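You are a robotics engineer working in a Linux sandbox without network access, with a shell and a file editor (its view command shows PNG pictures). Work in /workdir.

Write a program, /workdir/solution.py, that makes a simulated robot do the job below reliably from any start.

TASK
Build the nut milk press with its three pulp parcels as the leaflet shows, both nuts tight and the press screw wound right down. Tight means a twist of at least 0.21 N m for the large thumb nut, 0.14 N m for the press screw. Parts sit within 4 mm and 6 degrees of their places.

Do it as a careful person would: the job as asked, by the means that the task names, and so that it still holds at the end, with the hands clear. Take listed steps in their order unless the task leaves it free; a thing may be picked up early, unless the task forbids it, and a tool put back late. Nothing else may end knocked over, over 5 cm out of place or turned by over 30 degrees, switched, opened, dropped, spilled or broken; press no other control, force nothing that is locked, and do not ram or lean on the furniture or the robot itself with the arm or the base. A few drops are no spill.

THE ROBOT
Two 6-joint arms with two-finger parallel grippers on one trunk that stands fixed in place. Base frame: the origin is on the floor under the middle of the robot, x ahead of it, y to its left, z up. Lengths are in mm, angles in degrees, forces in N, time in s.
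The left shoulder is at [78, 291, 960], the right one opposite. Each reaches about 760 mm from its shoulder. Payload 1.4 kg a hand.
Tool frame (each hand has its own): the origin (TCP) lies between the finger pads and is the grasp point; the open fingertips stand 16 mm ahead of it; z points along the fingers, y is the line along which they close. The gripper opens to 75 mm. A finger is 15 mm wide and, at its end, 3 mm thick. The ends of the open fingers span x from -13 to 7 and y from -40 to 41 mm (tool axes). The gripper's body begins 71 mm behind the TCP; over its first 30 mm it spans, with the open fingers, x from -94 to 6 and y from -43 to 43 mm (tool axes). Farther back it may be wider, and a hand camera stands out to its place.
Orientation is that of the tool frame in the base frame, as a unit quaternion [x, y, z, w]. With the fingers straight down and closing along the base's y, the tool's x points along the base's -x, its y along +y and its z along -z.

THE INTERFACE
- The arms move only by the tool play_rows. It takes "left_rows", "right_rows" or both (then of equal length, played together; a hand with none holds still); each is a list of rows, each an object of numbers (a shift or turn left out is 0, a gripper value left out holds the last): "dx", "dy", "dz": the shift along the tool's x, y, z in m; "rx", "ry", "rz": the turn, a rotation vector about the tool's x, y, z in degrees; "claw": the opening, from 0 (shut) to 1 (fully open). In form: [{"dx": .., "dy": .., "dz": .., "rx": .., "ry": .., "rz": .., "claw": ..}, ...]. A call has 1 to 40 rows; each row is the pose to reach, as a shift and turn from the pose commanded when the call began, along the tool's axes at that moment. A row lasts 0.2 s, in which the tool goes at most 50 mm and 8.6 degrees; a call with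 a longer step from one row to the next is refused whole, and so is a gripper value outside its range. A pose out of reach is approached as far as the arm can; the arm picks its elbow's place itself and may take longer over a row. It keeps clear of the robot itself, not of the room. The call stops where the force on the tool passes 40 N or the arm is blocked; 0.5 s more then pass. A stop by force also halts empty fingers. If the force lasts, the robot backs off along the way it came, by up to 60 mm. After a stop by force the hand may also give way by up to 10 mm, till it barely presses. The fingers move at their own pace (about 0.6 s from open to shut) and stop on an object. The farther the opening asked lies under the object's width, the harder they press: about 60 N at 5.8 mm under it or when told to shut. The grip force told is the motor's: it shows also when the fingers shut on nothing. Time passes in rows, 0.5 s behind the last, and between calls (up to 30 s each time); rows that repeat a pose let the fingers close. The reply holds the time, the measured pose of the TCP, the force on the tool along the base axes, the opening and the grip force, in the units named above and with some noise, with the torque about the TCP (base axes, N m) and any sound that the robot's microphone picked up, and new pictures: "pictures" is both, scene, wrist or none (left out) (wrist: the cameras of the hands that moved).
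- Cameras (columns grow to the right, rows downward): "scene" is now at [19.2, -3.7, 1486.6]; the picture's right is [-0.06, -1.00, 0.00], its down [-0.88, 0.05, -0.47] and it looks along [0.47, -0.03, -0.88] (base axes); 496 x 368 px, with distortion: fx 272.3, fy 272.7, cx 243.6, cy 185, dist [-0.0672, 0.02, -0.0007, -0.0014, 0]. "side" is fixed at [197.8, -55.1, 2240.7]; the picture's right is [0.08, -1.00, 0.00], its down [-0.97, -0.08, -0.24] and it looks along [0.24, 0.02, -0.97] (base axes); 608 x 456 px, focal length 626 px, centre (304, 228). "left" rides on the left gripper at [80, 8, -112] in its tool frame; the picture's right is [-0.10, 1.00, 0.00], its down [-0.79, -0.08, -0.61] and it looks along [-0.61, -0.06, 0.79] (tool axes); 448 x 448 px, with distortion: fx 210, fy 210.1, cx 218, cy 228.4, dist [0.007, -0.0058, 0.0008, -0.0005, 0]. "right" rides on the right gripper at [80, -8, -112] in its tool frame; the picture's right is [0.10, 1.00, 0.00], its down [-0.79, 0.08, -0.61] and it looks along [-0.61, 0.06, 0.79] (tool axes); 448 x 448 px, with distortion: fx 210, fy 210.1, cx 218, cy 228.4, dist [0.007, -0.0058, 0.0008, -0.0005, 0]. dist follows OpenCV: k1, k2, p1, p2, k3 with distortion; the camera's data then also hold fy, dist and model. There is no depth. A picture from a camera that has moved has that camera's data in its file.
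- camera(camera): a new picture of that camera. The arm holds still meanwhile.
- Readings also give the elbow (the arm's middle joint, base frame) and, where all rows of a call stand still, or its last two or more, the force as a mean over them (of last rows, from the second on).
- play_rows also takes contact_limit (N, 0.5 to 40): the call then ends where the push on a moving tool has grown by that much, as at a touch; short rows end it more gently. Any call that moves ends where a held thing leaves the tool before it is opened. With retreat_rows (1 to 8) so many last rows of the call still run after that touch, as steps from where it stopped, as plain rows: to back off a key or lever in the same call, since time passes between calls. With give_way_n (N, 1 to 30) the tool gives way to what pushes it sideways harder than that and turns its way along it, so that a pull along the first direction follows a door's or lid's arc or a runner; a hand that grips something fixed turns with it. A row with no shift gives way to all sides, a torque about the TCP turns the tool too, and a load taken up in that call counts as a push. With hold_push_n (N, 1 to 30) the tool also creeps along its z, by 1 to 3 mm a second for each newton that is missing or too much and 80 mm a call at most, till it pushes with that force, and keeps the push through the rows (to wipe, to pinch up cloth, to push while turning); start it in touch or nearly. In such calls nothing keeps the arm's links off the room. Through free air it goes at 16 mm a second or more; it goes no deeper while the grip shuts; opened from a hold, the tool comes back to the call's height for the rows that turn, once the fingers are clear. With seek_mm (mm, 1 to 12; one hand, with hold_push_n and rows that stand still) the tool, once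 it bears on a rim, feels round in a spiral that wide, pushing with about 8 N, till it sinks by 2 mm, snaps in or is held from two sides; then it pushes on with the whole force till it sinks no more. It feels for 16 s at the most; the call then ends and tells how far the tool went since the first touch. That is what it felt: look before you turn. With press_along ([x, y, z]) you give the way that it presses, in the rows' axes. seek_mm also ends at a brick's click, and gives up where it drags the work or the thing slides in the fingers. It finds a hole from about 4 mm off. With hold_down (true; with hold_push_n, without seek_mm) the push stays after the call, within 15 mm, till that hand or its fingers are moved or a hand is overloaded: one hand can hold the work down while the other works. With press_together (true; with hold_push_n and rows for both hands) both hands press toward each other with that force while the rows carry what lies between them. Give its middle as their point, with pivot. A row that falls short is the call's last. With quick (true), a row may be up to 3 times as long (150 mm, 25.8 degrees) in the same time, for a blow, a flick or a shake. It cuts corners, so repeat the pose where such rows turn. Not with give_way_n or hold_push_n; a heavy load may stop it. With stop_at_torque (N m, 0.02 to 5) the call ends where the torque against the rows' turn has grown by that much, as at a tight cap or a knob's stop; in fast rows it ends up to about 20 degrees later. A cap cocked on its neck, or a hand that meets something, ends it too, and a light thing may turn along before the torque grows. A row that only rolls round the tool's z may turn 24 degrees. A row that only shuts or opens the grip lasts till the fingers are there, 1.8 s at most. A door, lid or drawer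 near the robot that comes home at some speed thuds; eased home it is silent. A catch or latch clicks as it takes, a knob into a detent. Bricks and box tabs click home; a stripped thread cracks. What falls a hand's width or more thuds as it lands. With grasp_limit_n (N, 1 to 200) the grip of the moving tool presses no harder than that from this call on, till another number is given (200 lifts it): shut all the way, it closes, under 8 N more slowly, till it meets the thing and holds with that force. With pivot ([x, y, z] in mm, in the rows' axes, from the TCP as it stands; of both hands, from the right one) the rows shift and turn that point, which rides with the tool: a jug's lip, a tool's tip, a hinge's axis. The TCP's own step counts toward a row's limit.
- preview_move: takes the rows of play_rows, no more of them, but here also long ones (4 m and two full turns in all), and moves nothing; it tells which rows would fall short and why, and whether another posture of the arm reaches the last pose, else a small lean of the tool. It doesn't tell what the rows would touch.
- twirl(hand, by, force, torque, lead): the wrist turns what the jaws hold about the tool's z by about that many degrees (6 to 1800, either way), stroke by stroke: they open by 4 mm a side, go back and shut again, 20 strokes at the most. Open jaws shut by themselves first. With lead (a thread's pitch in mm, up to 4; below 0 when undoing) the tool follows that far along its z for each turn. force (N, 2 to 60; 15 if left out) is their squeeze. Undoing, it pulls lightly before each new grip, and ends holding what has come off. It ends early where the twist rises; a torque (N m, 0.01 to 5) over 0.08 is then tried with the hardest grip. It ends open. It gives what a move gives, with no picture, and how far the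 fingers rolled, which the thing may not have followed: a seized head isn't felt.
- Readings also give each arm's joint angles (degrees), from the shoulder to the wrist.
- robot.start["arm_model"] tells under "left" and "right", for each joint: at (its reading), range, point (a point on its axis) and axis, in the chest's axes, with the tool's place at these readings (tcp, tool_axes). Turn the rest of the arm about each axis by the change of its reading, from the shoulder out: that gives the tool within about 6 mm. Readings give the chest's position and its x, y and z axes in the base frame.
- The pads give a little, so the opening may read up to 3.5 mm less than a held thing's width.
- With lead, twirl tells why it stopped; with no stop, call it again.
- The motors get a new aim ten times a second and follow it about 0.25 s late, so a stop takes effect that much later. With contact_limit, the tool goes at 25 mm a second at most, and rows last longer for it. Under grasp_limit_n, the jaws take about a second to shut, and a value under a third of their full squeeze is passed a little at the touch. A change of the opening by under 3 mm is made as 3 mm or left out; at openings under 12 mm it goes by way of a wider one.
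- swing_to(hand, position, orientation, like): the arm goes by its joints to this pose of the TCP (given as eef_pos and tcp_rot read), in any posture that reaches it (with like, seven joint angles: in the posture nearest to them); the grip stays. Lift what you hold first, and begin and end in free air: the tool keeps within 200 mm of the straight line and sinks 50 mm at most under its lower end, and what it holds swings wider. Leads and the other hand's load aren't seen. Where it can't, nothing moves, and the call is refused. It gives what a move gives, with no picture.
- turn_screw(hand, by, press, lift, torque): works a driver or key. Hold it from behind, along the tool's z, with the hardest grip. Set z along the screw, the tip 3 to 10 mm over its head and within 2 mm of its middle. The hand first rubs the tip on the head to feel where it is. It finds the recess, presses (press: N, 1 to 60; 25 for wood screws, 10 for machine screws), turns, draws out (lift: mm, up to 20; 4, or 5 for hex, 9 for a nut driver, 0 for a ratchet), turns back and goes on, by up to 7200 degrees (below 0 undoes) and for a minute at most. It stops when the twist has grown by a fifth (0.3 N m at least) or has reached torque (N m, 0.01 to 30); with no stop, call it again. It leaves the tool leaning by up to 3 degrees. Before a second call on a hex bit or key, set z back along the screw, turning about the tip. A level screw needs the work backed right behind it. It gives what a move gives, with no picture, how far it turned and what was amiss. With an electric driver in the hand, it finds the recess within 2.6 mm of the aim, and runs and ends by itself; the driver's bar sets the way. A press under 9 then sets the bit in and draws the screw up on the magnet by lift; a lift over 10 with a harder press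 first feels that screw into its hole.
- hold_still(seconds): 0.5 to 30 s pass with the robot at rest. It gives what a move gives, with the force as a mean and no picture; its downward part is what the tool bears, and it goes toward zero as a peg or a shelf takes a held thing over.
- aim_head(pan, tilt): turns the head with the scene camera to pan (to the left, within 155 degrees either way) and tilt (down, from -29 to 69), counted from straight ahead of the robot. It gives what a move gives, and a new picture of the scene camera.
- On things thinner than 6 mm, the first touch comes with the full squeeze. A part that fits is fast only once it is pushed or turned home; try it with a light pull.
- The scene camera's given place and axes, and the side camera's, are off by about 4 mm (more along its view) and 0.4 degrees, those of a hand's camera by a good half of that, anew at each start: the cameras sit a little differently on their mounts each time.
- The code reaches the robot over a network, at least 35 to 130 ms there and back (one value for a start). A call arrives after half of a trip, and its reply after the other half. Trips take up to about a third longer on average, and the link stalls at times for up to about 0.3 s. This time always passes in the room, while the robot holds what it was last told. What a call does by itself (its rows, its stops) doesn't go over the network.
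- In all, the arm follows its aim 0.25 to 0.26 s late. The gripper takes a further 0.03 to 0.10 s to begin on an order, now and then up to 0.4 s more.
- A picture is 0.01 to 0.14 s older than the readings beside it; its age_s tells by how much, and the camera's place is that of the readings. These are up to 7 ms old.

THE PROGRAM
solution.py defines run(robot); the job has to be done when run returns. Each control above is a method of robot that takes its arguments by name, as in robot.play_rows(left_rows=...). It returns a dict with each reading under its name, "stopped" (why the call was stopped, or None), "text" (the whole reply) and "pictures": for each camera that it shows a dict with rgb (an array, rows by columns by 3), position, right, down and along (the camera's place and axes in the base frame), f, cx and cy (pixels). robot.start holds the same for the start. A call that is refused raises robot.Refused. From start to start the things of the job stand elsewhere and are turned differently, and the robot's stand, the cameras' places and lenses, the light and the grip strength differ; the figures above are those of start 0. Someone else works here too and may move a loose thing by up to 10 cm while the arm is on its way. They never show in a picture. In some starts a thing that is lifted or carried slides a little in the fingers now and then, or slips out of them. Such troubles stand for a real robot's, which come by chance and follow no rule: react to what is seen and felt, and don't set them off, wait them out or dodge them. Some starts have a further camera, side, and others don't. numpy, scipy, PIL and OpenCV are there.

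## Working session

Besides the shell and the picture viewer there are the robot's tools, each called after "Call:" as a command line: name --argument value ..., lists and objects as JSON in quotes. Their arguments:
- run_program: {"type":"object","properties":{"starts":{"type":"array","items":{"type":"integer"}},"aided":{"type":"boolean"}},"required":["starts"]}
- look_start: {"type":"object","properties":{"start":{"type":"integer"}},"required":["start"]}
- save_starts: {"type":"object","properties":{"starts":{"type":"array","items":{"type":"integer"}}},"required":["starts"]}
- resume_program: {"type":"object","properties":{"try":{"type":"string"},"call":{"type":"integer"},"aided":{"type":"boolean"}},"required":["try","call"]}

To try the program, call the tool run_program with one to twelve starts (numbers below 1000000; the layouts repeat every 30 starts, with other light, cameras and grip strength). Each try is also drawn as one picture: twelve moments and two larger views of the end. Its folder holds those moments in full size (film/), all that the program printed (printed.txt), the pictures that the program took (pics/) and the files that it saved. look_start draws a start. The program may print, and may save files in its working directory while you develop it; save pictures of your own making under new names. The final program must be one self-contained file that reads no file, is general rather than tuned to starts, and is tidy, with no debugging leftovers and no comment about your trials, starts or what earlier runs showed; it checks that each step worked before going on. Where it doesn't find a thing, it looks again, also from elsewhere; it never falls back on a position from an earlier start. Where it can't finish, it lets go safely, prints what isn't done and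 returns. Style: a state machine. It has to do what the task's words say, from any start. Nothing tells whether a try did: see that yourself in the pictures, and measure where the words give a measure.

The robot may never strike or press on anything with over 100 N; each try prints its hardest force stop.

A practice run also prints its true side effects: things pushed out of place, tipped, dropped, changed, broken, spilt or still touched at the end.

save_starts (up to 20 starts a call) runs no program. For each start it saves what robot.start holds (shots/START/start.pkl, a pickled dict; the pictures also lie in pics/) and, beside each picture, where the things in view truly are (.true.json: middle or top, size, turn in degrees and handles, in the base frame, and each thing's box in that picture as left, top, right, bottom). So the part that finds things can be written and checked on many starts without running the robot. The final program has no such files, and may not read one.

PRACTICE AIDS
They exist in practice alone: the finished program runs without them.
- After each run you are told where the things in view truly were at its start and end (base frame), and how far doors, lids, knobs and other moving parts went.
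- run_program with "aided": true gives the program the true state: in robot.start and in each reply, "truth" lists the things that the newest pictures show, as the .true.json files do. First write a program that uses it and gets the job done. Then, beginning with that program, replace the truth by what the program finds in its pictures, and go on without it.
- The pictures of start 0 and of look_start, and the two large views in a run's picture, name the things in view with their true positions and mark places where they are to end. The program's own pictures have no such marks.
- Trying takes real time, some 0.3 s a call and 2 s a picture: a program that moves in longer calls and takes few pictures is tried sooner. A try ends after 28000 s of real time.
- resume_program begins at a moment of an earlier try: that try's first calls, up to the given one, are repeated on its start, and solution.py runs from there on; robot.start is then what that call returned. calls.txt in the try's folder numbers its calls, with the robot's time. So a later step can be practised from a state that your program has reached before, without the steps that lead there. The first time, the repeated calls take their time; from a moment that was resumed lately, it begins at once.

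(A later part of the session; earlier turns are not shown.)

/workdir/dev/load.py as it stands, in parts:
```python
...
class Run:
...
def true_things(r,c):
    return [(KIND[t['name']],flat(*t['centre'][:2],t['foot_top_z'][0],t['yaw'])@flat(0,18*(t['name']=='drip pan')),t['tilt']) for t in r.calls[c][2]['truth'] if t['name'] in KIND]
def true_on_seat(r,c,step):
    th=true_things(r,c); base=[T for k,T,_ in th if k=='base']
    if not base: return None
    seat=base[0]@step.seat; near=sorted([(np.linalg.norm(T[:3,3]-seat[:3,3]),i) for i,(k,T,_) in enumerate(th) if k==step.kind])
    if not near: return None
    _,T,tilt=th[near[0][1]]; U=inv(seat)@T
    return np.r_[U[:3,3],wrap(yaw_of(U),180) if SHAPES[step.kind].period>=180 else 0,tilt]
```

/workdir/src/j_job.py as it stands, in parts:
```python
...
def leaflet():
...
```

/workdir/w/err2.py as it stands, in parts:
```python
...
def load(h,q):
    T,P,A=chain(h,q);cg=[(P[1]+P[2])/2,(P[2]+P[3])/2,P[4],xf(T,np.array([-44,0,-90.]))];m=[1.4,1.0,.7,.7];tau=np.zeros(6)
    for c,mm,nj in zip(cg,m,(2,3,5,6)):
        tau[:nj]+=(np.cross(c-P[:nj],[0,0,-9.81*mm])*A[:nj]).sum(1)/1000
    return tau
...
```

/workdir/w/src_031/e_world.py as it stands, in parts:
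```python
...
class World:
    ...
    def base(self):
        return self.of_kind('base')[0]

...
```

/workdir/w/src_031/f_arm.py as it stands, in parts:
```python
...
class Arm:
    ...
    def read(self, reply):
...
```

Call:
run_program --starts '[150,151,152,153,154,155,156,157,158,159,160,161]' --aided true

```text
start 150: the program ran to its end; ended at 2753 s after 1732 calls; force stops 0; side effects: none; picture: runs/031_start150/film.png
truly, at the start (base frame, mm): press base middle [607.0, 54.0, 846.0], turned -89.0 degrees; catch cup middle [434.0, 40.0, 758.0], turned -29.0 degrees; brass sieve middle [458.0, -46.0, 752.0], turned -94.0 degrees; drip pan middle [688.0, -172.0, 748.0], turned -90.0 degrees; short drain rack middle [722.0, -319.0, 745.0], turned 14.0 degrees; pulp parcel middle [481.0, -130.0, 748.0], turned 1.0 degrees; long press rack middle [553.0, 364.0, 744.0], turned -89.0 degrees; pulp parcel middle [536.0, -222.0, 748.0], turned -2.0 degrees; long press rack middle [722.0, 365.0, 744.0], turned -174.0 degrees; pulp parcel middle [563.0, -359.0, 748.0], turned -125.0 degrees; pressing board middle [751.0, 154.0, 748.0], turned -89.0 degrees; red thrust block middle [362.0, 34.0, 748.0], turned -85.0 degrees; green cross bar middle [418.0, 323.0, 747.0], turned 83.0 degrees; steel collar middle [391.0, -342.0, 744.0], turned 87.0 degrees; steel collar middle [374.0, -56.0, 744.0], turned -158.0 degrees; large thumb nut middle [422.0, -210.0, 747.0], turned -61.0 degrees
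truly, at the end (base frame, mm): press base middle [389.0, 333.0, 845.0], turned -82.0 degrees; catch cup middle [328.0, 325.0, 770.0], turned 99.0 degrees; brass sieve middle [328.0, 325.0, 788.0], turned -40.0 degrees; drip pan middle [397.0, 334.0, 816.0], turned -82.0 degrees; short drain rack middle [414.0, 337.0, 816.0], turned 98.0 degrees; pulp parcel middle [416.0, 335.0, 829.0], turned 98.0 degrees; long press rack middle [414.0, 337.0, 865.0], turned 98.0 degrees; pulp parcel middle [415.0, 337.0, 853.0], turned -82.0 degrees; long press rack middle [415.0, 337.0, 841.0], turned 98.0 degrees; pulp parcel middle [412.0, 339.0, 877.0], turned 96.0 degrees; pressing board middle [414.0, 336.0, 893.0], turned -82.0 degrees; red thrust block middle [412.0, 337.0, 905.0], turned -32.0 degrees; green cross bar middle [415.0, 336.0, 924.0], turned -82.0 degrees; steel collar middle [428.0, 240.0, 935.0], turned 170.0 degrees; steel collar middle [402.0, 432.0, 935.0], turned -149.0 degrees; large thumb nut middle [401.0, 433.0, 947.0], turned 98.0 degrees
<162> Trouble: the left arm was stopped: stopped in row 10 (left hand): the arm was blocked; the commanded pose is now the measured one
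<296> Trouble: the cup has been moved
<345> Step 1 done: cup
<385> Step 2 done: sieve
<452> Step 3 done: pan
<546> Step 4 done: short rack
<613> Step 5 done: parcel
<669> Step 6 done: rack
<729> Step 7 done: parcel
<799> Step 8 done: rack
<861> Step 9 done: parcel
<959> Step 10 done: board
<991> Step 11 done: block
<1053> Step 12 done: bar
<1089> Step 13 done: collar
<1161> Step 14 done: collar
<1382> Step 15 done: nut
<1590> Step 16 done: nut
<1730> Step 17 done: screw
<1732> The press is built.
END 17

start 151: the program ran to its end; ended at 2531 s after 1647 calls; force stops 0; side effects: none; picture: runs/031_start151/film.png
truly, at the start (base frame, mm): press base middle [503.0, 109.0, 846.0], turned -92.0 degrees; catch cup middle [275.0, 219.0, 758.0], turned -18.0 degrees; brass sieve middle [289.0, -84.0, 752.0], turned 2.0 degrees; drip pan middle [670.0, -200.0, 748.0], turned 82.0 degrees; short drain rack middle [530.0, -329.0, 745.0], turned 177.0 degrees; pulp parcel middle [413.0, -77.0, 748.0], turned -16.0 degrees; long press rack middle [425.0, 381.0, 744.0], turned -88.0 degrees; pulp parcel middle [485.0, -210.0, 748.0], turned 27.0 degrees; long press rack middle [509.0, 370.0, 744.0], turned -94.0 degrees; pulp parcel middle [357.0, -358.0, 748.0], turned 157.0 degrees; pressing board middle [617.0, 390.0, 748.0], turned -105.0 degrees; red thrust block middle [651.0, 165.0, 748.0], turned -169.0 degrees; green cross bar middle [351.0, 387.0, 747.0], turned -85.0 degrees; steel collar middle [317.0, 37.0, 744.0], turned 44.0 degrees; steel collar middle [269.0, 57.0, 744.0], turned -28.0 degrees; large thumb nut middle [381.0, -197.0, 747.0], turned -89.0 degrees
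truly, at the end (base frame, mm): press base middle [383.0, 340.0, 846.0], turned -80.0 degrees; catch cup middle [321.0, 329.0, 772.0], turned 7.0 degrees; brass sieve middle [320.0, 329.0, 790.0], turned 72.0 degrees; drip pan middle [391.0, 341.0, 816.0], turned -80.0 degrees; short drain rack middle [408.0, 345.0, 817.0], turned 100.0 degrees; pulp parcel middle [412.0, 345.0, 830.0], turned 100.0 degrees; long press rack middle [410.0, 345.0, 866.0], turned -80.0 degrees; pulp parcel middle [411.0, 345.0, 854.0], turned 100.0 degrees; long press rack middle [410.0, 346.0, 842.0], turned 100.0 degrees; pulp parcel middle [411.0, 345.0, 878.0], turned -80.0 degrees; pressing board middle [409.0, 345.0, 894.0], turned 100.0 degrees; red thrust block middle [408.0, 344.0, 906.0], turned -144.0 degrees; green cross bar middle [409.0, 345.0, 925.0], turned 100.0 degrees; steel collar middle [392.0, 440.0, 936.0], turned 143.0 degrees; steel collar middle [426.0, 250.0, 936.0], turned 76.0 degrees; large thumb nut middle [393.0, 440.0, 947.0], turned 89.0 degrees
<300> Step 1 done: cup
<340> Step 2 done: sieve
<408> Step 3 done: pan
<469> Step 4 done: short rack
<530> Step 5 done: parcel
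<583> Step 6 done: rack
<645> Step 7 done: parcel
<691> Step 8 done: rack
<751> Step 9 done: parcel
<797> Step 10 done: board
<856> Step 11 done: block
<924> Step 12 done: bar
<963> Step 13 done: collar
<999> Step 14 done: collar
<1210> Step 15 done: nut
<1422> Step 16 done: nut
<1645> Step 17 done: screw
<1647> The press is built.
END 17

start 152: the program ran to its end; ended at 2289 s after 1430 calls; force stops 0; side effects: none; picture: runs/031_start152/film.png
truly, at the start (base frame, mm): press base middle [437.0, 300.0, 846.0], turned -99.0 degrees; catch cup middle [256.0, 125.0, 758.0], turned 0.0 degrees; brass sieve middle [227.0, 7.0, 752.0], turned -123.0 degrees; drip pan middle [538.0, 78.0, 748.0], turned -90.0 degrees; short drain rack middle [706.0, 18.0, 745.0], turned 17.0 degrees; pulp parcel middle [362.0, 115.0, 748.0], turned 13.0 degrees; long press rack middle [381.0, 622.0, 744.0], turned 93.0 degrees; pulp parcel middle [385.0, 31.0, 748.0], turned 2.0 degrees; long press rack middle [464.0, 566.0, 744.0], turned -90.0 degrees; pulp parcel middle [326.0, -162.0, 748.0], turned -92.0 degrees; pressing board middle [566.0, 580.0, 748.0], turned 86.0 degrees; red thrust block middle [193.0, 517.0, 748.0], turned -39.0 degrees; green cross bar middle [281.0, 640.0, 747.0], turned 95.0 degrees; steel collar middle [455.0, -86.0, 744.0], turned 76.0 degrees; steel collar middle [394.0, -63.0, 744.0], turned 132.0 degrees; large thumb nut middle [299.0, -14.0, 747.0], turned -95.0 degrees
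truly, at the end (base frame, mm): press base middle [343.0, 166.0, 846.0], turned -113.0 degrees; catch cup middle [285.0, 190.0, 772.0], turned 111.0 degrees; brass sieve middle [284.0, 191.0, 790.0], turned -99.0 degrees; drip pan middle [351.0, 163.0, 816.0], turned -112.0 degrees; short drain rack middle [368.0, 156.0, 817.0], turned 67.0 degrees; pulp parcel middle [368.0, 157.0, 878.0], turned -113.0 degrees; long press rack middle [369.0, 155.0, 842.0], turned -112.0 degrees; pulp parcel middle [370.0, 154.0, 830.0], turned 67.0 degrees; long press rack middle [369.0, 155.0, 866.0], turned -112.0 degrees; pulp parcel middle [370.0, 156.0, 854.0], turned -113.0 degrees; pressing board middle [368.0, 157.0, 894.0], turned 67.0 degrees; red thrust block middle [367.0, 157.0, 906.0], turned -152.0 degrees; green cross bar middle [368.0, 156.0, 925.0], turned -113.0 degrees; steel collar middle [332.0, 67.0, 936.0], turned 80.0 degrees; steel collar middle [406.0, 246.0, 936.0], turned 150.0 degrees; large thumb nut middle [331.0, 66.0, 947.0], turned -21.0 degrees
<97> Trouble: the right arm was stopped: out of reach
<265> Step 1 done: cup
<309> Step 2 done: sieve
<350> Step 3 done: pan
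<433> Step 4 done: short rack
<467> Step 5 done: parcel
<518> Step 6 done: rack
<555> Step 7 done: parcel
<601> Step 8 done: rack
<664> Step 9 done: parcel
<732> Step 10 done: board
<768> Step 11 done: block
<810> Step 12 done: bar
<851> Step 13 done: collar
<891> Step 14 done: collar
<1072> Step 15 done: nut
<1277> Step 16 done: nut
<1429> Step 17 done: screw
<1430> The press is built.
END 17

start 153: the program ran to its end; ended at 3072 s after 1945 calls; force stops 0; side effects: none; picture: runs/031_start153/film.png
truly, at the start (base frame, mm): press base middle [581.0, 43.0, 846.0], turned -92.0 degrees; catch cup middle [394.0, 10.0, 758.0], turned 37.0 degrees; brass sieve middle [359.0, -137.0, 752.0], turned 86.0 degrees; drip pan middle [638.0, -172.0, 748.0], turned -90.0 degrees; short drain rack middle [432.0, -381.0, 745.0], turned 9.0 degrees; pulp parcel middle [475.0, -132.0, 748.0], turned -6.0 degrees; long press rack middle [474.0, 328.0, 744.0], turned -88.0 degrees; pulp parcel middle [501.0, -211.0, 748.0], turned -1.0 degrees; long press rack middle [561.0, 323.0, 744.0], turned 91.0 degrees; pulp parcel middle [511.0, -295.0, 748.0], turned 1.0 degrees; pressing board middle [661.0, 310.0, 748.0], turned -87.0 degrees; red thrust block middle [337.0, 260.0, 748.0], turned 13.0 degrees; green cross bar middle [398.0, 325.0, 747.0], turned -90.0 degrees; steel collar middle [678.0, -295.0, 744.0], turned -18.0 degrees; steel collar middle [767.0, -211.0, 744.0], turned -88.0 degrees; large thumb nut middle [391.0, -238.0, 747.0], turned -85.0 degrees
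truly, at the end (base frame, mm): press base middle [393.0, 320.0, 846.0], turned -94.0 degrees; catch cup middle [330.0, 324.0, 772.0], turned 94.0 degrees; brass sieve middle [329.0, 323.0, 790.0], turned 37.0 degrees; drip pan middle [401.0, 318.0, 816.0], turned -94.0 degrees; short drain rack middle [418.0, 318.0, 817.0], turned -94.0 degrees; pulp parcel middle [422.0, 317.0, 830.0], turned -94.0 degrees; long press rack middle [420.0, 318.0, 866.0], turned -94.0 degrees; pulp parcel middle [421.0, 317.0, 854.0], turned 86.0 degrees; long press rack middle [421.0, 318.0, 842.0], turned -94.0 degrees; pulp parcel middle [420.0, 317.0, 878.0], turned -94.0 degrees; pressing board middle [420.0, 318.0, 894.0], turned 86.0 degrees; red thrust block middle [419.0, 318.0, 906.0], turned 23.0 degrees; green cross bar middle [420.0, 317.0, 925.0], turned -94.0 degrees; steel collar middle [426.0, 415.0, 936.0], turned 18.0 degrees; steel collar middle [414.0, 221.0, 936.0], turned -22.0 degrees; large thumb nut middle [426.0, 415.0, 947.0], turned 70.0 degrees
<395> Step 1 done: cup
<434> Step 2 done: sieve
<478> Trouble: the fingers do not get down beside the pan
<528> Step 3 done: pan
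<594> Step 4 done: short rack
<661> Step 5 done: parcel
<709> Step 6 done: rack
<779> Step 7 done: parcel
<828> Step 8 done: rack
<891> Step 9 done: parcel
<962> Step 10 done: board
<997> Step 11 done: block
<1040> Step 12 done: bar
<1102> Step 13 done: collar
<1120> Trouble: the collar has been moved
<1142> Trouble: the collar has been moved
<1230> Step 14 done: collar
<1609> Step 15 done: nut
<1808> Step 16 done: nut
<1943> Step 17 done: screw
<1945> The press is built.
END 17

start 154: the program ran to its end; ended at 2498 s after 1614 calls; force stops 0; side effects: none; picture: runs/031_start154/film.png
truly, at the start (base frame, mm): press base middle [493.0, 151.0, 846.0], turned -93.0 degrees; catch cup middle [344.0, 125.0, 758.0], turned 2.0 degrees; brass sieve middle [294.0, 27.0, 752.0], turned -146.0 degrees; drip pan middle [580.0, -71.0, 748.0], turned -86.0 degrees; short drain rack middle [683.0, -238.0, 745.0], turned 138.0 degrees; pulp parcel middle [432.0, -36.0, 748.0], turned -10.0 degrees; long press rack middle [419.0, 421.0, 744.0], turned -90.0 degrees; pulp parcel middle [426.0, -115.0, 748.0], turned 3.0 degrees; long press rack middle [531.0, 446.0, 744.0], turned -91.0 degrees; pulp parcel middle [399.0, -291.0, 748.0], turned 9.0 degrees; pressing board middle [664.0, 486.0, 748.0], turned -114.0 degrees; red thrust block middle [281.0, 291.0, 748.0], turned 112.0 degrees; green cross bar middle [345.0, 474.0, 747.0], turned -96.0 degrees; steel collar middle [352.0, 252.0, 744.0], turned 135.0 degrees; steel collar middle [534.0, -217.0, 744.0], turned -104.0 degrees; large thumb nut middle [443.0, -198.0, 747.0], turned -113.0 degrees
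truly, at the end (base frame, mm): press base middle [413.0, 359.0, 846.0], turned -84.0 degrees; catch cup middle [351.0, 353.0, 772.0], turned 39.0 degrees; brass sieve middle [350.0, 353.0, 790.0], turned -95.0 degrees; drip pan middle [421.0, 360.0, 816.0], turned -84.0 degrees; short drain rack middle [439.0, 361.0, 817.0], turned -84.0 degrees; pulp parcel middle [442.0, 362.0, 830.0], turned 96.0 degrees; long press rack middle [441.0, 362.0, 842.0], turned -84.0 degrees; pulp parcel middle [441.0, 362.0, 854.0], turned -85.0 degrees; long press rack middle [440.0, 363.0, 866.0], turned -84.0 degrees; pulp parcel middle [440.0, 362.0, 878.0], turned -85.0 degrees; pressing board middle [440.0, 363.0, 894.0], turned -84.0 degrees; red thrust block middle [439.0, 363.0, 906.0], turned 136.0 degrees; green cross bar middle [440.0, 363.0, 925.0], turned -84.0 degrees; steel collar middle [430.0, 458.0, 936.0], turned -125.0 degrees; steel collar middle [450.0, 266.0, 936.0], turned -122.0 degrees; large thumb nut middle [450.0, 266.0, 947.0], turned 38.0 degrees
<275> Step 1 done: cup
<313> Step 2 done: sieve
<316> Trouble: the pan has been moved
<373> Step 3 done: pan
<443> Step 4 done: short rack
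<479> Step 5 done: parcel
<526> Step 6 done: rack
<585> Step 7 done: parcel
<641> Step 8 done: rack
<705> Step 9 done: parcel
<773> Step 10 done: board
<807> Step 11 done: block
<809> Trouble: the bar has been moved
<857> Step 12 done: bar
<940> Step 13 done: collar
<1008> Step 14 done: collar
<1224> Step 15 done: nut
<1471> Step 16 done: nut
<1612> Step 17 done: screw
<1614> The press is built.
END 17

start 155: the program ran to its end; ended at 2850 s after 1779 calls; force stops 0; side effects: none; picture: runs/031_start155/film.png
truly, at the start (base frame, mm): press base middle [531.0, 159.0, 846.0], turned -93.0 degrees; catch cup middle [280.0, 204.0, 758.0], turned -21.0 degrees; brass sieve middle [347.0, 98.0, 752.0], turned 59.0 degrees; drip pan middle [594.0, -62.0, 748.0], turned -97.0 degrees; short drain rack middle [736.0, -178.0, 745.0], turned -71.0 degrees; pulp parcel middle [450.0, -16.0, 748.0], turned -6.0 degrees; long press rack middle [431.0, 414.0, 744.0], turned -94.0 degrees; pulp parcel middle [429.0, -128.0, 748.0], turned -4.0 degrees; long press rack middle [521.0, 422.0, 744.0], turned -91.0 degrees; pulp parcel middle [454.0, -262.0, 748.0], turned -30.0 degrees; pressing board middle [597.0, 434.0, 748.0], turned -91.0 degrees; red thrust block middle [277.0, -45.0, 748.0], turned -72.0 degrees; green cross bar middle [311.0, 398.0, 747.0], turned -103.0 degrees; steel collar middle [352.0, 26.0, 744.0], turned 62.0 degrees; steel collar middle [359.0, -22.0, 744.0], turned 120.0 degrees; large thumb nut middle [296.0, -163.0, 747.0], turned -82.0 degrees
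truly, at the end (base frame, mm): press base middle [358.0, 358.0, 846.0], turned -83.0 degrees; catch cup middle [296.0, 349.0, 772.0], turned 18.0 degrees; brass sieve middle [295.0, 349.0, 790.0], turned 94.0 degrees; drip pan middle [366.0, 358.0, 816.0], turned -82.0 degrees; short drain rack middle [384.0, 361.0, 817.0], turned 98.0 degrees; pulp parcel middle [388.0, 361.0, 830.0], turned 97.0 degrees; long press rack middle [386.0, 362.0, 842.0], turned 97.0 degrees; pulp parcel middle [385.0, 360.0, 854.0], turned 97.0 degrees; long press rack middle [385.0, 361.0, 866.0], turned 97.0 degrees; pulp parcel middle [385.0, 362.0, 878.0], turned 97.0 degrees; pressing board middle [384.0, 362.0, 894.0], turned -83.0 degrees; red thrust block middle [383.0, 361.0, 906.0], turned -4.0 degrees; green cross bar middle [385.0, 361.0, 925.0], turned -82.0 degrees; steel collar middle [372.0, 457.0, 936.0], turned -136.0 degrees; steel collar middle [397.0, 265.0, 936.0], turned -136.0 degrees; large thumb nut middle [372.0, 457.0, 947.0], turned 88.0 degrees
<353> Step 1 done: cup
<390> Step 2 done: sieve
<427> Trouble: the left arm was stopped: stopped in row 6 (left hand): the held thing left the tool; the commanded pose is now the measured one
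<479> Step 3 done: pan
<566> Step 4 done: short rack
<602> Step 5 done: parcel
<613> Trouble: the left arm was stopped: stopped in row 6 (left hand): the held thing left the tool; the commanded pose is now the measured one
<678> Step 6 done: rack
<742> Step 7 done: parcel
<790> Step 8 done: rack
<854> Step 9 done: parcel
<855> Trouble: no way for the left arm
<861> Trouble: no way for the left arm
<865> Trouble: no way for the left arm
<939> Step 10 done: board
<972> Step 11 done: block
<1043> Step 12 done: bar
<1082> Step 13 done: collar
<1118> Step 14 done: collar
<1345> Step 15 done: nut
<1554> Step 16 done: nut
<1777> Step 17 done: screw
<1779> The press is built.
END 17

start 156: the program ran to its end; ended at 2779 s after 1790 calls; force stops 0; side effects: none; picture: runs/031_start156/film.png
truly, at the start (base frame, mm): press base middle [556.0, 98.0, 846.0], turned -88.0 degrees; catch cup middle [329.0, 297.0, 758.0], turned -70.0 degrees; brass sieve middle [354.0, -8.0, 752.0], turned 90.0 degrees; drip pan middle [669.0, -138.0, 748.0], turned -81.0 degrees; short drain rack middle [743.0, -302.0, 745.0], turned -70.0 degrees; pulp parcel middle [485.0, -85.0, 748.0], turned -4.0 degrees; long press rack middle [467.0, 439.0, 744.0], turned -88.0 degrees; pulp parcel middle [501.0, -160.0, 748.0], turned 2.0 degrees; long press rack middle [581.0, 397.0, 744.0], turned -90.0 degrees; pulp parcel middle [493.0, -322.0, 748.0], turned 139.0 degrees; pressing board middle [661.0, 404.0, 748.0], turned -90.0 degrees; red thrust block middle [319.0, 418.0, 748.0], turned -125.0 degrees; green cross bar middle [398.0, 375.0, 747.0], turned -90.0 degrees; steel collar middle [414.0, 29.0, 744.0], turned -98.0 degrees; steel collar middle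 [487.0, -237.0, 744.0], turned -153.0 degrees; large thumb nut middle [337.0, -159.0, 747.0], turned -20.0 degrees
truly, at the end (base frame, mm): press base middle [390.0, 346.0, 846.0], turned -85.0 degrees; catch cup middle [328.0, 341.0, 772.0], turned -65.0 degrees; brass sieve middle [327.0, 341.0, 790.0], turned 141.0 degrees; drip pan middle [398.0, 347.0, 816.0], turned -85.0 degrees; short drain rack middle [416.0, 348.0, 817.0], turned 95.0 degrees; pulp parcel middle [419.0, 349.0, 830.0], turned 94.0 degrees; long press rack middle [418.0, 349.0, 866.0], turned -85.0 degrees; pulp parcel middle [418.0, 347.0, 854.0], turned -86.0 degrees; long press rack middle [418.0, 349.0, 842.0], turned -86.0 degrees; pulp parcel middle [418.0, 347.0, 878.0], turned 94.0 degrees; pressing board middle [417.0, 348.0, 894.0], turned -86.0 degrees; red thrust block middle [417.0, 349.0, 906.0], turned -149.0 degrees; green cross bar middle [417.0, 349.0, 925.0], turned -85.0 degrees; steel collar middle [410.0, 445.0, 936.0], turned -3.0 degrees; steel collar middle [425.0, 252.0, 936.0], turned -86.0 degrees; large thumb nut middle [410.0, 445.0, 947.0], turned 128.0 degrees
<343> Step 1 done: cup
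<383> Step 2 done: sieve
<449> Trouble: the pan does not sit
<458> Step 3 done: pan
<540> Step 4 done: short rack
<600> Step 5 done: parcel
<655> Step 6 done: rack
<725> Step 7 done: parcel
<771> Step 8 done: rack
<835> Step 9 done: parcel
<926> Step 10 done: board
<956> Step 11 done: block
<1022> Step 12 done: bar
<1070> Step 13 done: collar
<1134> Step 14 done: collar
<1439> Step 15 done: nut
<1652> Step 16 done: nut
<1788> Step 17 done: screw
<1790> The press is built.
END 17

start 157: the program ran to its end; ended at 2637 s after 1689 calls; force stops 0; side effects: none; picture: runs/031_start157/film.png
truly, at the start (base frame, mm): press base middle [626.0, 49.0, 846.0], turned -80.0 degrees; catch cup middle [323.0, -125.0, 758.0], turned -176.0 degrees; brass sieve middle [431.0, -2.0, 752.0], turned -170.0 degrees; drip pan middle [651.0, -202.0, 748.0], turned -102.0 degrees; short drain rack middle [687.0, -401.0, 745.0], turned -1.0 degrees; pulp parcel middle [499.0, -139.0, 748.0], turned -10.0 degrees; long press rack middle [480.0, 350.0, 744.0], turned -91.0 degrees; pulp parcel middle [474.0, -222.0, 748.0], turned 8.0 degrees; long press rack middle [568.0, 349.0, 744.0], turned -91.0 degrees; pulp parcel middle [541.0, -351.0, 748.0], turned 10.0 degrees; pressing board middle [702.0, 352.0, 748.0], turned 77.0 degrees; red thrust block middle [341.0, -38.0, 748.0], turned -43.0 degrees; green cross bar middle [367.0, 326.0, 747.0], turned -102.0 degrees; steel collar middle [364.0, 15.0, 744.0], turned -86.0 degrees; steel collar middle [445.0, 180.0, 744.0], turned 29.0 degrees; large thumb nut middle [379.0, -216.0, 747.0], turned 4.0 degrees
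truly, at the end (base frame, mm): press base middle [347.0, 321.0, 846.0], turned -83.0 degrees; catch cup middle [286.0, 313.0, 772.0], turned 144.0 degrees; brass sieve middle [286.0, 313.0, 790.0], turned -117.0 degrees; drip pan middle [356.0, 322.0, 816.0], turned -83.0 degrees; short drain rack middle [373.0, 324.0, 817.0], turned -83.0 degrees; pulp parcel middle [376.0, 325.0, 830.0], turned -83.0 degrees; long press rack middle [375.0, 324.0, 866.0], turned 97.0 degrees; pulp parcel middle [376.0, 325.0, 854.0], turned -82.0 degrees; long press rack middle [376.0, 324.0, 842.0], turned -83.0 degrees; pulp parcel middle [375.0, 325.0, 878.0], turned -82.0 degrees; pressing board middle [374.0, 325.0, 894.0], turned -83.0 degrees; red thrust block middle [373.0, 325.0, 906.0], turned 9.0 degrees; green cross bar middle [374.0, 325.0, 925.0], turned 97.0 degrees; steel collar middle [362.0, 420.0, 936.0], turned 11.0 degrees; steel collar middle [387.0, 228.0, 936.0], turned 80.0 degrees; large thumb nut middle [363.0, 421.0, 947.0], turned 162.0 degrees
<301> Step 1 done: cup
<338> Step 2 done: sieve
<410> Step 3 done: pan
<474> Step 4 done: short rack
<542> Step 5 done: parcel
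<592> Step 6 done: rack
<659> Step 7 done: parcel
<701> Step 8 done: rack
<765> Step 9 done: parcel
<854> Step 10 done: board
<885> Step 11 done: block
<949> Step 12 done: bar
<987> Step 13 done: collar
<1022> Step 14 done: collar
<1228> Step 15 done: nut
<1431> Step 16 done: nut
<1687> Step 17 done: screw
<1689> The press is built.
END 17

start 158: the program ran to its end; ended at 2855 s after 1816 calls; force stops 0; side effects: none; picture: runs/031_start158/film.png
truly, at the start (base frame, mm): press base middle [574.0, 53.0, 846.0], turned 83.0 degrees; catch cup middle [374.0, -148.0, 758.0], turned 106.0 degrees; brass sieve middle [386.0, -54.0, 752.0], turned -95.0 degrees; drip pan middle [633.0, -199.0, 748.0], turned -88.0 degrees; short drain rack middle [749.0, -372.0, 745.0], turned -171.0 degrees; pulp parcel middle [484.0, -141.0, 748.0], turned -5.0 degrees; long press rack middle [481.0, 343.0, 744.0], turned -88.0 degrees; pulp parcel middle [480.0, -235.0, 748.0], turned -1.0 degrees; long press rack middle [575.0, 322.0, 744.0], turned -89.0 degrees; pulp parcel middle [559.0, -345.0, 748.0], turned 94.0 degrees; pressing board middle [664.0, 380.0, 748.0], turned -87.0 degrees; red thrust block middle [402.0, 16.0, 748.0], turned -93.0 degrees; green cross bar middle [378.0, 398.0, 747.0], turned -87.0 degrees; steel collar middle [339.0, -273.0, 744.0], turned 140.0 degrees; steel collar middle [749.0, -280.0, 744.0], turned -58.0 degrees; large thumb nut middle [393.0, -276.0, 747.0], turned -67.0 degrees
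truly, at the end (base frame, mm): press base middle [404.0, 334.0, 846.0], turned 99.0 degrees; catch cup middle [464.0, 344.0, 772.0], turned 175.0 degrees; brass sieve middle [463.0, 343.0, 790.0], turned -117.0 degrees; drip pan middle [395.0, 333.0, 816.0], turned 99.0 degrees; short drain rack middle [376.0, 330.0, 817.0], turned 99.0 degrees; pulp parcel middle [378.0, 329.0, 830.0], turned 99.0 degrees; long press rack middle [377.0, 330.0, 842.0], turned -81.0 degrees; pulp parcel middle [377.0, 328.0, 854.0], turned 99.0 degrees; long press rack middle [378.0, 330.0, 866.0], turned -81.0 degrees; pulp parcel middle [377.0, 330.0, 878.0], turned -82.0 degrees; pressing board middle [376.0, 329.0, 894.0], turned 99.0 degrees; red thrust block middle [376.0, 330.0, 906.0], turned -38.0 degrees; green cross bar middle [376.0, 329.0, 925.0], turned 99.0 degrees; steel collar middle [392.0, 234.0, 936.0], turned 151.0 degrees; steel collar middle [361.0, 425.0, 936.0], turned 11.0 degrees; large thumb nut middle [392.0, 234.0, 947.0], turned 76.0 degrees
<48> Trouble: the rack has been moved
<283> Step 1 done: cup
<323> Step 2 done: sieve
<391> Step 3 done: pan
<449> Step 4 done: short rack
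<512> Step 5 done: parcel
<560> Step 6 done: rack
<604> Trouble: the left arm was stopped: stopped in row 7 (left hand): the held thing left the tool; the commanded pose is now the measured one
<684> Step 7 done: parcel
<693> Trouble: the left arm was stopped: stopped in row 6 (left hand): the held thing left the tool; the commanded pose is now the measured one
<783> Step 8 done: rack
<848> Step 9 done: parcel
<909> Step 10 done: board
<942> Step 11 done: block
<1009> Step 12 done: bar
<1071> Step 13 done: collar
<1075> Trouble: the collar has been moved
<1153> Step 14 done: collar
<1358> Step 15 done: nut
<1376> Trouble: the right arm was stopped: stopped in row 6 (right hand): the held thing left the tool; the commanded pose is now the measured one
<1646> Step 16 done: nut
<1814> Step 17 done: screw
<1816> The press is built.
END 17

start 159: the program ran to its end; ended at 2861 s after 2343 calls; force stops 0; side effects: none; picture: runs/031_start159/film.png
truly, at the start (base frame, mm): press base middle [510.0, 203.0, 846.0], turned -92.0 degrees; catch cup middle [356.0, 170.0, 758.0], turned -90.0 degrees; brass sieve middle [361.0, -253.0, 752.0], turned 117.0 degrees; drip pan middle [659.0, -44.0, 748.0], turned -69.0 degrees; short drain rack middle [671.0, -201.0, 745.0], turned 173.0 degrees; pulp parcel middle [401.0, 21.0, 748.0], turned 11.0 degrees; long press rack middle [277.0, 257.0, 744.0], turned 95.0 degrees; pulp parcel middle [413.0, -88.0, 748.0], turned 10.0 degrees; long press rack middle [513.0, 465.0, 744.0], turned -90.0 degrees; pulp parcel middle [493.0, -202.0, 748.0], turned -89.0 degrees; pressing board middle [598.0, 460.0, 748.0], turned -90.0 degrees; red thrust block middle [341.0, 104.0, 748.0], turned -10.0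 degrees; green cross bar middle [372.0, 561.0, 747.0], turned 134.0 degrees; steel collar middle [427.0, -174.0, 744.0], turned 143.0 degrees; steel collar middle [381.0, -178.0, 744.0], turned -88.0 degrees; large thumb nut middle [312.0, -25.0, 747.0], turned -22.0 degrees
truly, at the end (base frame, mm): press base middle [330.0, 419.0, 846.0], turned -67.0 degrees; catch cup middle [273.0, 396.0, 772.0], turned -39.0 degrees; brass sieve middle [274.0, 396.0, 790.0], turned -140.0 degrees; drip pan middle [338.0, 422.0, 816.0], turned -67.0 degrees; short drain rack middle [356.0, 430.0, 817.0], turned -67.0 degrees; pulp parcel middle [358.0, 431.0, 830.0], turned 113.0 degrees; long press rack middle [356.0, 430.0, 866.0], turned -67.0 degrees; pulp parcel middle [357.0, 428.0, 854.0], turned 113.0 degrees; long press rack middle [357.0, 430.0, 842.0], turned -67.0 degrees; pulp parcel middle [356.0, 430.0, 878.0], turned 112.0 degrees; pressing board middle [355.0, 429.0, 894.0], turned -67.0 degrees; red thrust block middle [355.0, 429.0, 906.0], turned 44.0 degrees; green cross bar middle [356.0, 429.0, 925.0], turned -67.0 degrees; steel collar middle [394.0, 340.0, 936.0], turned -75.0 degrees; steel collar middle [319.0, 519.0, 936.0], turned 17.0 degrees; large thumb nut middle [318.0, 519.0, 955.0], turned 149.0 degrees
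<261> Step 1 done: cup
<266> Trouble: the sieve has been moved
<318> Step 2 done: sieve
<385> Step 3 done: pan
<451> Step 4 done: short rack
<488> Step 5 done: parcel
<563> Step 6 done: rack
<599> Step 7 done: parcel
<678> Step 8 done: rack
<739> Step 9 done: parcel
<788> Step 10 done: board
<824> Step 11 done: block
<887> Step 12 done: bar
<927> Step 13 done: collar
<989> Step 14 done: collar
<1207> Trouble: the nut does not go in
<1228> Trouble: no way for the left arm
<1249> Trouble: no way for the left arm
<1270> Trouble: no way for the left arm
<1291> Trouble: no way for the left arm
<1303> Trouble: the left arm was stopped: stopped in row 4 (left hand): the held thing left the tool; the commanded pose is now the measured one
<1555> Trouble: the nut does not go in
<1790> Trouble: the nut does not go in
<2062> Trouble: the nut does not go in
<2327> Trouble: the nut does not go in
<2343> Not done: nut, nut, screw
END 14

start 160: the program ran to its end; ended at 2879 s after 1960 calls; force stops 0; side effects: none; picture: runs/031_start160/film.png
truly, at the start (base frame, mm): press base middle [556.0, 159.0, 846.0], turned 177.0 degrees; catch cup middle [329.0, 276.0, 758.0], turned -160.0 degrees; brass sieve middle [303.0, -302.0, 752.0], turned 57.0 degrees; drip pan middle [603.0, -38.0, 748.0], turned -10.0 degrees; short drain rack middle [674.0, -253.0, 745.0], turned -159.0 degrees; pulp parcel middle [384.0, -23.0, 748.0], turned 10.0 degrees; long press rack middle [430.0, 425.0, 744.0], turned -88.0 degrees; pulp parcel middle [426.0, -124.0, 748.0], turned -3.0 degrees; long press rack middle [521.0, 427.0, 744.0], turned -90.0 degrees; pulp parcel middle [441.0, -200.0, 748.0], turned 2.0 degrees; pressing board middle [647.0, 464.0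, 748.0], turned -118.0 degrees; red thrust block middle [289.0, 19.0, 748.0], turned -60.0 degrees; green cross bar middle [334.0, 489.0, 747.0], turned -102.0 degrees; steel collar middle [292.0, 108.0, 744.0], turned -47.0 degrees; steel collar middle [346.0, 72.0, 744.0], turned -177.0 degrees; large thumb nut middle [337.0, -102.0, 747.0], turned -69.0 degrees
truly, at the end (base frame, mm): press base middle [389.0, 387.0, 846.0], turned 111.0 degrees; catch cup middle [445.0, 409.0, 772.0], turned -62.0 degrees; brass sieve middle [444.0, 409.0, 790.0], turned 49.0 degrees; drip pan middle [379.0, 383.0, 816.0], turned 111.0 degrees; short drain rack middle [361.0, 376.0, 817.0], turned -69.0 degrees; pulp parcel middle [365.0, 378.0, 830.0], turned 112.0 degrees; long press rack middle [363.0, 377.0, 866.0], turned -69.0 degrees; pulp parcel middle [365.0, 377.0, 854.0], turned -69.0 degrees; long press rack middle [364.0, 377.0, 842.0], turned 111.0 degrees; pulp parcel middle [363.0, 376.0, 878.0], turned -68.0 degrees; pressing board middle [362.0, 377.0, 894.0], turned 111.0 degrees; red thrust block middle [363.0, 376.0, 906.0], turned 6.0 degrees; green cross bar middle [363.0, 376.0, 925.0], turned -69.0 degrees; steel collar middle [397.0, 286.0, 936.0], turned -12.0 degrees; steel collar middle [328.0, 466.0, 936.0], turned -96.0 degrees; large thumb nut middle [398.0, 286.0, 947.0], turned -38.0 degrees
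<119> Trouble: the cup has been moved
<367> Trouble: the cup does not go in
<498> Trouble: the cup does not go in
<550> Step 1 done: cup
<616> Step 2 done: sieve
<685> Step 3 done: pan
<745> Step 4 done: short rack
<784> Step 5 done: parcel
<832> Step 6 done: rack
<893> Step 7 done: parcel
<940> Step 8 done: rack
<1001> Step 9 done: parcel
<1077> Step 10 done: board
<1112> Step 11 done: block
<1183> Step 12 done: bar
<1221> Step 13 done: collar
<1259> Step 14 done: collar
<1526> Step 15 done: nut
<1831> Step 16 done: nut
<1958> Step 17 done: screw
<1960> The press is built.
END 17

start 161: the program ran to its end; ended at 2685 s after 1661 calls; force stops 0; side effects: none; picture: runs/031_start161/film.png
truly, at the start (base frame, mm): press base middle [525.0, 56.0, 846.0], turned -88.0 degrees; catch cup middle [368.0, -19.0, 758.0], turned 112.0 degrees; brass sieve middle [275.0, -80.0, 752.0], turned -49.0 degrees; drip pan middle [602.0, -170.0, 748.0], turned -88.0 degrees; short drain rack middle [634.0, -324.0, 745.0], turned -35.0 degrees; pulp parcel middle [446.0, -119.0, 748.0], turned 4.0 degrees; long press rack middle [433.0, 314.0, 744.0], turned -89.0 degrees; pulp parcel middle [452.0, -196.0, 748.0], turned 3.0 degrees; long press rack middle [519.0, 315.0, 744.0], turned -89.0 degrees; pulp parcel middle [452.0, -290.0, 748.0], turned 29.0 degrees; pressing board middle [643.0, 353.0, 748.0], turned -86.0 degrees; red thrust block middle [303.0, 151.0, 748.0], turned -175.0 degrees; green cross bar middle [310.0, 311.0, 747.0], turned 59.0 degrees; steel collar middle [312.0, -325.0, 744.0], turned -52.0 degrees; steel collar middle [347.0, -139.0, 744.0], turned 18.0 degrees; large thumb nut middle [334.0, -260.0, 747.0], turned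 -118.0 degrees
truly, at the end (base frame, mm): press base middle [344.0, 331.0, 846.0], turned -83.0 degrees; catch cup middle [282.0, 323.0, 772.0], turned 166.0 degrees; brass sieve middle [281.0, 323.0, 790.0], turned 20.0 degrees; drip pan middle [352.0, 332.0, 816.0], turned -82.0 degrees; short drain rack middle [370.0, 332.0, 817.0], turned 97.0 degrees; pulp parcel middle [374.0, 336.0, 830.0], turned 97.0 degrees; long press rack middle [372.0, 335.0, 866.0], turned -83.0 degrees; pulp parcel middle [373.0, 335.0, 854.0], turned -83.0 degrees; long press rack middle [372.0, 335.0, 842.0], turned 97.0 degrees; pulp parcel middle [371.0, 335.0, 878.0], turned 97.0 degrees; pressing board middle [371.0, 335.0, 894.0], turned -83.0 degrees; red thrust block middle [371.0, 335.0, 906.0], turned -137.0 degrees; green cross bar middle [371.0, 335.0, 925.0], turned -83.0 degrees; steel collar middle [383.0, 239.0, 936.0], turned 92.0 degrees; steel collar middle [359.0, 431.0, 936.0], turned 99.0 degrees; large thumb nut middle [359.0, 431.0, 947.0], turned 59.0 degrees
<280> Step 1 done: cup
<320> Step 2 done: sieve
<399> Step 3 done: pan
<404> Trouble: the short rack has been moved
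<481> Trouble: the short rack does not sit
<491> Step 4 done: short rack
<503> Trouble: the right arm was stopped: stopped in row 6 (right hand): the held thing left the tool; the commanded pose is now the measured one
<575> Step 5 done: parcel
<621> Step 6 done: rack
<679> Step 7 done: parcel
<725> Step 8 done: rack
<786> Step 9 done: parcel
<842> Step 10 done: board
<877> Step 11 done: block
<942> Step 12 done: bar
<987> Step 13 done: collar
<1058> Step 14 done: collar
<1286> Step 15 done: nut
<1526> Step 16 done: nut
<1659> Step 17 done: screw
<1661> The press is built.
END 17
```

```bash
cd /workdir; export OMP_NUM_THREADS=1 OPENBLAS_NUM_THREADS=1; ls runs/031_start150 | head -20; cat > w/final_off.py <<'EOF'
exec(open('/workdir/dev/load.py').read())
for name in sys.argv[1:]:
    r=Run(name); steps=leaflet(); out=[]
    cs=[c for c,e in r.calls.items() if e[2].get('truth')]
    for st in steps[:15]:
        for c in cs[::-1][:60]:
            o=true_on_seat(r,c,st)
            if o is not None and np.linalg.norm(o[:3])<12: out.append(o); break
        else: out.append(np.full(5,np.nan))
    o=np.array(out); base=[(T,t) for k,T,t in true_things(r,cs[-1]) if k=='base']
    print(name[4:],'tilt',base and base[0][1],' '.join('%s(%.1f,%.1f)'%(s.kind[:2],*x[:2]) for s,x in zip(steps,o)))
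EOF
python w/final_off.py $(ls runs | grep 031_); python - <<'EOF'
import pickle
d=pickle.load(open('/workdir/runs/031_start150/log.pkl','rb'))
t=[e for e in d['log'] if e[2].get('truth')][-1][2]['truth']
for x in t[:3]: print(x)
EOF
```

```text
calls.txt
film
film.png
log.pkl
pics
printed.txt
solution.py
trace.txt
start150 tilt 1 cu(-0.6,0.3) si(-0.6,0.3) pa(0.1,-1.9) sh(-0.5,-2.7) pa(1.8,-1.0) ra(-0.3,-1.7) pa(-0.3,-1.7) ra(-0.5,-2.7) pa(-2.7,-4.4) bo(0.5,-2.8) bl(-0.8,-4.7) ba(0.6,-1.8) co(0.8,-1.3) co(0.5,-2.3) nu(-0.4,-2.2)
start151 tilt 0 cu(0.1,-1.2) si(-0.1,-2.2) pa(0.4,-1.9) sh(-0.6,-2.5) pa(0.1,1.4) ra(-1.2,-0.4) pa(-0.1,0.4) ra(-0.2,-0.5) pa(-0.1,0.4) bo(-0.4,-1.5) bl(0.4,-2.7) ba(-0.4,-1.5) co(0.1,-1.8) co(-0.9,-1.3) nu(0.3,-0.8)
start152 tilt 0 cu(0.6,-1.0) si(0.0,-2.3) pa(-0.7,-1.5) sh(-0.6,-1.1) pa(0.5,1.5) ra(-0.0,0.2) pa(-1.3,0.8) ra(-0.0,0.2) pa(-1.5,-1.5) bo(-1.5,-1.5) bl(-1.1,-2.4) ba(-0.6,-1.1) co(-1.3,-1.3) co(-1.6,0.6) nu(nan,nan)
start153 tilt 0 cu(0.4,-1.3) si(1.5,-2.3) pa(1.4,-1.9) sh(0.3,-2.9) pa(1.0,1.1) ra(0.0,0.1) pa(1.0,0.1) ra(0.1,-0.9) pa(1.1,-0.9) bo(0.1,-0.9) bl(0.2,-1.9) ba(1.1,-0.9) co(-0.1,-1.7) co(0.3,-0.1) nu(-0.1,-1.7)
start154 tilt 0 cu(-0.5,-0.5) si(-0.6,-1.5) pa(-0.2,-1.9) sh(0.7,-1.9) pa(0.0,1.2) ra(-0.1,0.2) pa(-0.1,0.2) ra(-1.2,-0.7) pa(-0.2,-0.8) bo(-1.2,-0.7) bl(-1.3,-1.7) ba(-1.2,-0.7) co(0.3,-0.7) co(-0.6,-0.9) nu(nan,nan)
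start155 tilt 0 cu(1.4,-0.8) si(1.3,-1.8) pa(0.7,-2.1) sh(0.2,-1.8) pa(0.7,2.1) ra(-0.6,0.3) pa(1.3,-1.0) ra(0.3,-0.8) pa(-0.7,-0.7) bo(-0.8,-1.7) bl(0.1,-2.8) ba(0.3,-0.8) co(0.4,-2.0) co(0.1,-0.6) nu(0.4,-2.0)
start156 tilt 0 cu(-0.4,-0.4) si(-0.5,-1.4) pa(-0.3,-1.9) sh(0.3,-1.9) pa(-0.5,1.2) ra(-0.5,0.2) pa(1.4,-0.0) ra(-0.5,0.2) pa(1.4,-0.0) bo(0.4,-0.9) bl(-0.6,-0.8) ba(-0.6,-0.8) co(0.1,0.6) co(-0.3,-1.3) nu(0.1,0.6)
start157 tilt 0 cu(0.5,0.3) si(0.5,0.3) pa(0.1,-0.9) sh(0.2,-1.8) pa(-0.4,1.3) ra(0.6,1.1) pa(-0.4,1.3) ra(0.4,0.2) pa(-0.6,0.3) bo(-0.7,-0.7) bl(-0.8,-1.7) ba(-0.7,-0.7) co(0.6,-1.0) co(0.2,0.4) nu(-0.3,0.1)
start158 tilt 0 cu(0.5,1.0) si(-0.3,2.1) pa(0.4,-1.0) sh(0.4,0.3) pa(-0.9,-1.5) ra(0.3,-0.7) pa(-1.7,-0.4) ra(0.1,-1.7) pa(0.3,-0.7) bo(-0.6,0.4) bl(0.4,0.3) ba(-0.6,0.4) co(0.1,-0.5) co(-0.4,0.2) nu(0.1,-0.5)
start159 tilt 0 cu(-1.1,0.3) si(-0.7,1.3) pa(0.4,-1.5) sh(0.0,0.2) pa(-0.1,2.5) ra(0.4,1.2) pa(2.3,0.4) ra(0.0,0.2) pa(0.0,0.2) bo(0.6,-1.1) bl(0.6,-1.1) ba(1.0,-0.2) co(0.7,0.9) co(0.7,0.0) nu(0.3,0.0)
start160 tilt 0 cu(0.5,1.6) si(0.8,2.6) pa(-0.2,0.8) sh(-0.2,2.1) pa(0.2,-2.4) ra(-0.4,-1.1) pa(-0.7,-2.0) ra(-0.0,-0.1) pa(-1.0,0.2) bo(0.3,0.8) bl(-1.0,0.2) ba(-1.0,0.2) co(-0.2,0.7) co(-1.4,0.6) nu(-0.5,-0.2)
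start161 tilt 0 cu(0.4,-0.7) si(0.3,-1.7) pa(-0.3,-1.9) sh(2.2,-2.1) pa(-1.3,2.4) ra(-0.6,0.3) pa(-0.4,1.3) ra(-0.6,0.3) pa(-0.7,-0.7) bo(-0.7,-0.7) bl(-0.7,-0.7) ba(-0.7,-0.7) co(-0.4,-0.9) co(-0.9,-0.5) nu(-0.4,-0.9)
{'name': 'press base', 'centre': [389.0, 333.0, 845.0], 'size': [240.0, 195.0, 212.0], 'yaw': -82.0, 'tilt': 1, 'foot_top_z': [738.0, 952.0]}
{'name': 'catch cup', 'centre': [328.0, 325.0, 770.0], 'size': [55.0, 55.0, 36.0], 'yaw': 99.0, 'tilt': 1, 'foot_top_z': [752.0, 789.0]}
{'name': 'brass sieve', 'centre': [328.0, 325.0, 788.0], 'size': [57.0, 57.0, 24.0], 'yaw': -40.0, 'tilt': 1, 'foot_top_z': [776.0, 801.0]}
```

```bash
cd /workdir; grep -v "~" runs/031_start159/trace.txt | awk '/step 14/{p=1} p' | grep -v "held\|align" | cut -c1-150 | head -90
```

```text
[78] fetch step 14 call 989 t 1401 real 1658
   fetch nut best 3.15 plan 3.73
   take tilt 0 0 0 [307.8 -17.5] -45.00
   confirm nut 0.86 False 0.00
     trim [1.4] 1.37
     trim [2.  2.8 2.5 2. ] 2.11
   at grasp [ 1.   0.   1.9 -0.1  0.4 -0. ]
   closed 28.90 27.10
   lifted 0.85 [-0.2 -0.   0.1  0.1 -0.3 -0. ] z 34.95
[79] fit step 14 call 1003 t 1420 real 1672
   hover 0.84 0.80 [-0.8 -1.1  5.3 -0.   0.5  0.1]
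   hover 0.85 0.80 [ 0.5 -0.5  5.   0.   0.3  0.1]
   lowered [-0.3 -0.4 -3.6  1.6  0.6  0. ]
   seen 0.86 [-0.4 -0.5 -3.5  1.4  0.8  0.1] proud -3.13
   hover 0.84 0.81 [ 0.2 -0.7  5.9 -0.6  0.1  0. ]
   hover 0.81 0.80 [-0.5 -0.1  6.1 -0.6  0.2  0. ]
   lowered [-1.3 -0.8 -3.9  1.1  0.6 -0. ]
   seen 0.86 [-1.2 -0.9 -3.8  0.9  0.6  0. ] proud -3.52
   hover 0.85 0.82 [ 1.2 -1.3  4.9 -0.1  0.1 -0.1]
   hover 0.83 0.81 [-0.1  0.4  5.4  0.2  0.5 -0. ]
   lowered [ 0.  -1.3 -3.9  1.6  0.7 -0. ]
   seen 0.86 [ 0.2 -1.4 -3.6  1.3  0.6  0. ] proud -3.22
   hover 0.84 0.83 [-0.4 -0.1  4.6 -0.   0.2 -0. ]
   hover 0.85 0.83 [ 0.3 -0.   4.4 -0.1 -0.1 -0.1]
   lowered [-0.5  0.3 -3.9  1.6  0.3 -0.1]
   seen 0.86 [-0.7  0.7 -3.5  1.4  0.3  0. ] proud -3.19
   hover 0.85 0.83 [-0.8 -1.7  3.4  0.  -0.  -0.3]
   hover 0.85 0.83 [-0.3  0.3  3.7  0.3 -0.2 -0.3]
   lowered [-1.3 -1.3 -3.8  1.4  0.2 -0.4]
   seen 0.86 [-1.6 -1.6 -3.4  1.1  0.4 -0.1] proud -3.08
   hover 0.85 0.83 [ 0.7 -0.7  4.5 -0.3  0.2 -0. ]
   hover 0.85 0.83 [ 0.7 -0.2  4.8 -0.2  0.3 -0. ]
   lowered [ 0.5 -0.5 -4.1  1.5  0.8  0.2]
   seen 0.86 [ 0.6  0.  -3.4  1.3  0.5  0.2] proud -3.02
   hover 0.85 0.82 [-2.6  0.4 -3.1  1.2  0.4 -0.2]
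   hover 0.85 0.83 [-2.7  0.4 -3.   1.1  0.3 -0.2]
   lowered [-2.   0.  -3.5  1.2  0.1 -0.3]
   seen 0.85 [-2.7  0.4 -3.1  1.   0.3 -0.3] proud -2.82
   hover 0.85 0.83 [-0.7 -2.3 -2.8  0.8  0.3  0.2]
   hover 0.86 0.83 [-0.8 -2.3 -2.8  0.7  0.4  0.1]
   lowered [-0.5 -2.2 -3.2  1.   0.4  0.1]
   seen 0.85 [-0.8 -2.3 -2.7  0.7  0.5  0.1] proud -2.45
   hover 0.86 0.83 [-0.7  1.3 -2.4  0.7  0.5 -0. ]
   hover 0.86 0.84 [-0.6  1.4 -2.5  0.6  0.5 -0. ]
   lowered [-0.5  1.  -2.9  0.6  0.5 -0. ]
   seen 0.85 [-0.7  1.5 -2.4  0.5  0.6 -0.1] proud -2.20
   hover 0.85 0.83 [-3.6 -1.  -2.1  0.4  0.6 -0.3]
   hover 0.85 0.84 [ 0.4 -1.1 -2.   0.4  0.4 -0.3]
   hover 0.84 0.84 [ 0.5 -1.1 -2.1  0.4  0.5 -0.3]
   lowered [ 0.2 -1.2 -2.4  0.5  0.6 -0.3]
   seen 0.84 [ 0.6 -1.  -2.1  0.4  0.6 -0.3] proud -1.95
   hover 0.84 0.83 [-2.7  1.9 -1.9  0.5  0.6 -0.3]
   hover 0.84 0.84 [-2.6  2.  -2.1  0.4  0.6 -0.4]
   lowered [-2.6  1.6 -2.5  0.6  0.4 -0.6]
   seen 0.84 [-2.7  2.  -1.9  0.4  0.6 -0.4] proud -1.69
Trouble: the nut does not go in
[80] recover step 14 call 1207 t 1617 real 1991
   shift nut left 62.69 tilt 0 0 0 [316.3 526.9] 131.26 [298. 630.] 45.00
Trouble: no way for the left arm
[81] recover step 14 call 1228 t 1651 real 2043
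   shift nut left 62.83 tilt 0 0 0 [316.1 527.3] 131.23 [298. 630.] 60.00
Trouble: no way for the left arm
[82] recover step 14 call 1249 t 1685 real 2095
   shift nut left 62.82 tilt 0 0 0 [316.2 527.4] 131.12 [298. 630.] 30.00
Trouble: no way for the left arm
[83] recover step 14 call 1270 t 1720 real 2147
   shift nut left 63.02 tilt 0 0 0 [316.  527.8] 131.10 [298. 602.] 150.00
Trouble: no way for the left arm
[84] recover step 14 call 1291 t 1754 real 2201
   shift nut left 63.20 tilt 0 0 0 [316.2 527.6] 131.03 [326. 616.] 135.00
[85] recover step 14 call 1303 t 1773 real 2236
[86] salvage step 14 call 1307 t 1778 real 2238
   sought nut call 1313 [279.7 576.1 740. ] 0.13 [300.2 484.  835.1] 94.83
   sought nut call 1322 [460.  572.5 740. ] 0.02 [461.7 567.6 742.1] 36.77
   sought nut call 1328 [435. 740. 740.] 0.02 [437.4 742.8 740. ] 0.00
[87] recover step 14 call 1328 t 1819 real 2279
[88] search step 14 call 1333 t 1830 real 2286
   missing []
[89] fetch step 14 call 1333 t 1830 real 2286
   fetch nut best 15.15 plan 32.02
   take tilt 0 0 0 [ 311.7 -153.4] -180.00
   confirm nut 0.75 False 0.00
     trim [2.4] 2.39
     trim [1.1] 1.09
   at grasp [-0.1 -0.7  0.8  0.2 -0.1 -0.2]
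   closed 28.90 27.90
   lifted 0.84 [ 0.7 -0.4  0.5  0.1 -0.2 -0. ] z 31.30
[90] fit step 14 call 1344 t 1849 real 2301
   hover 0.85 0.82 [-0.   3.1 11.5 -0.3 -0.1 -0.2]
   hover 0.86 0.81 [-0.1 -0.  11.5 -0.9 -0.1 -0.2]
```

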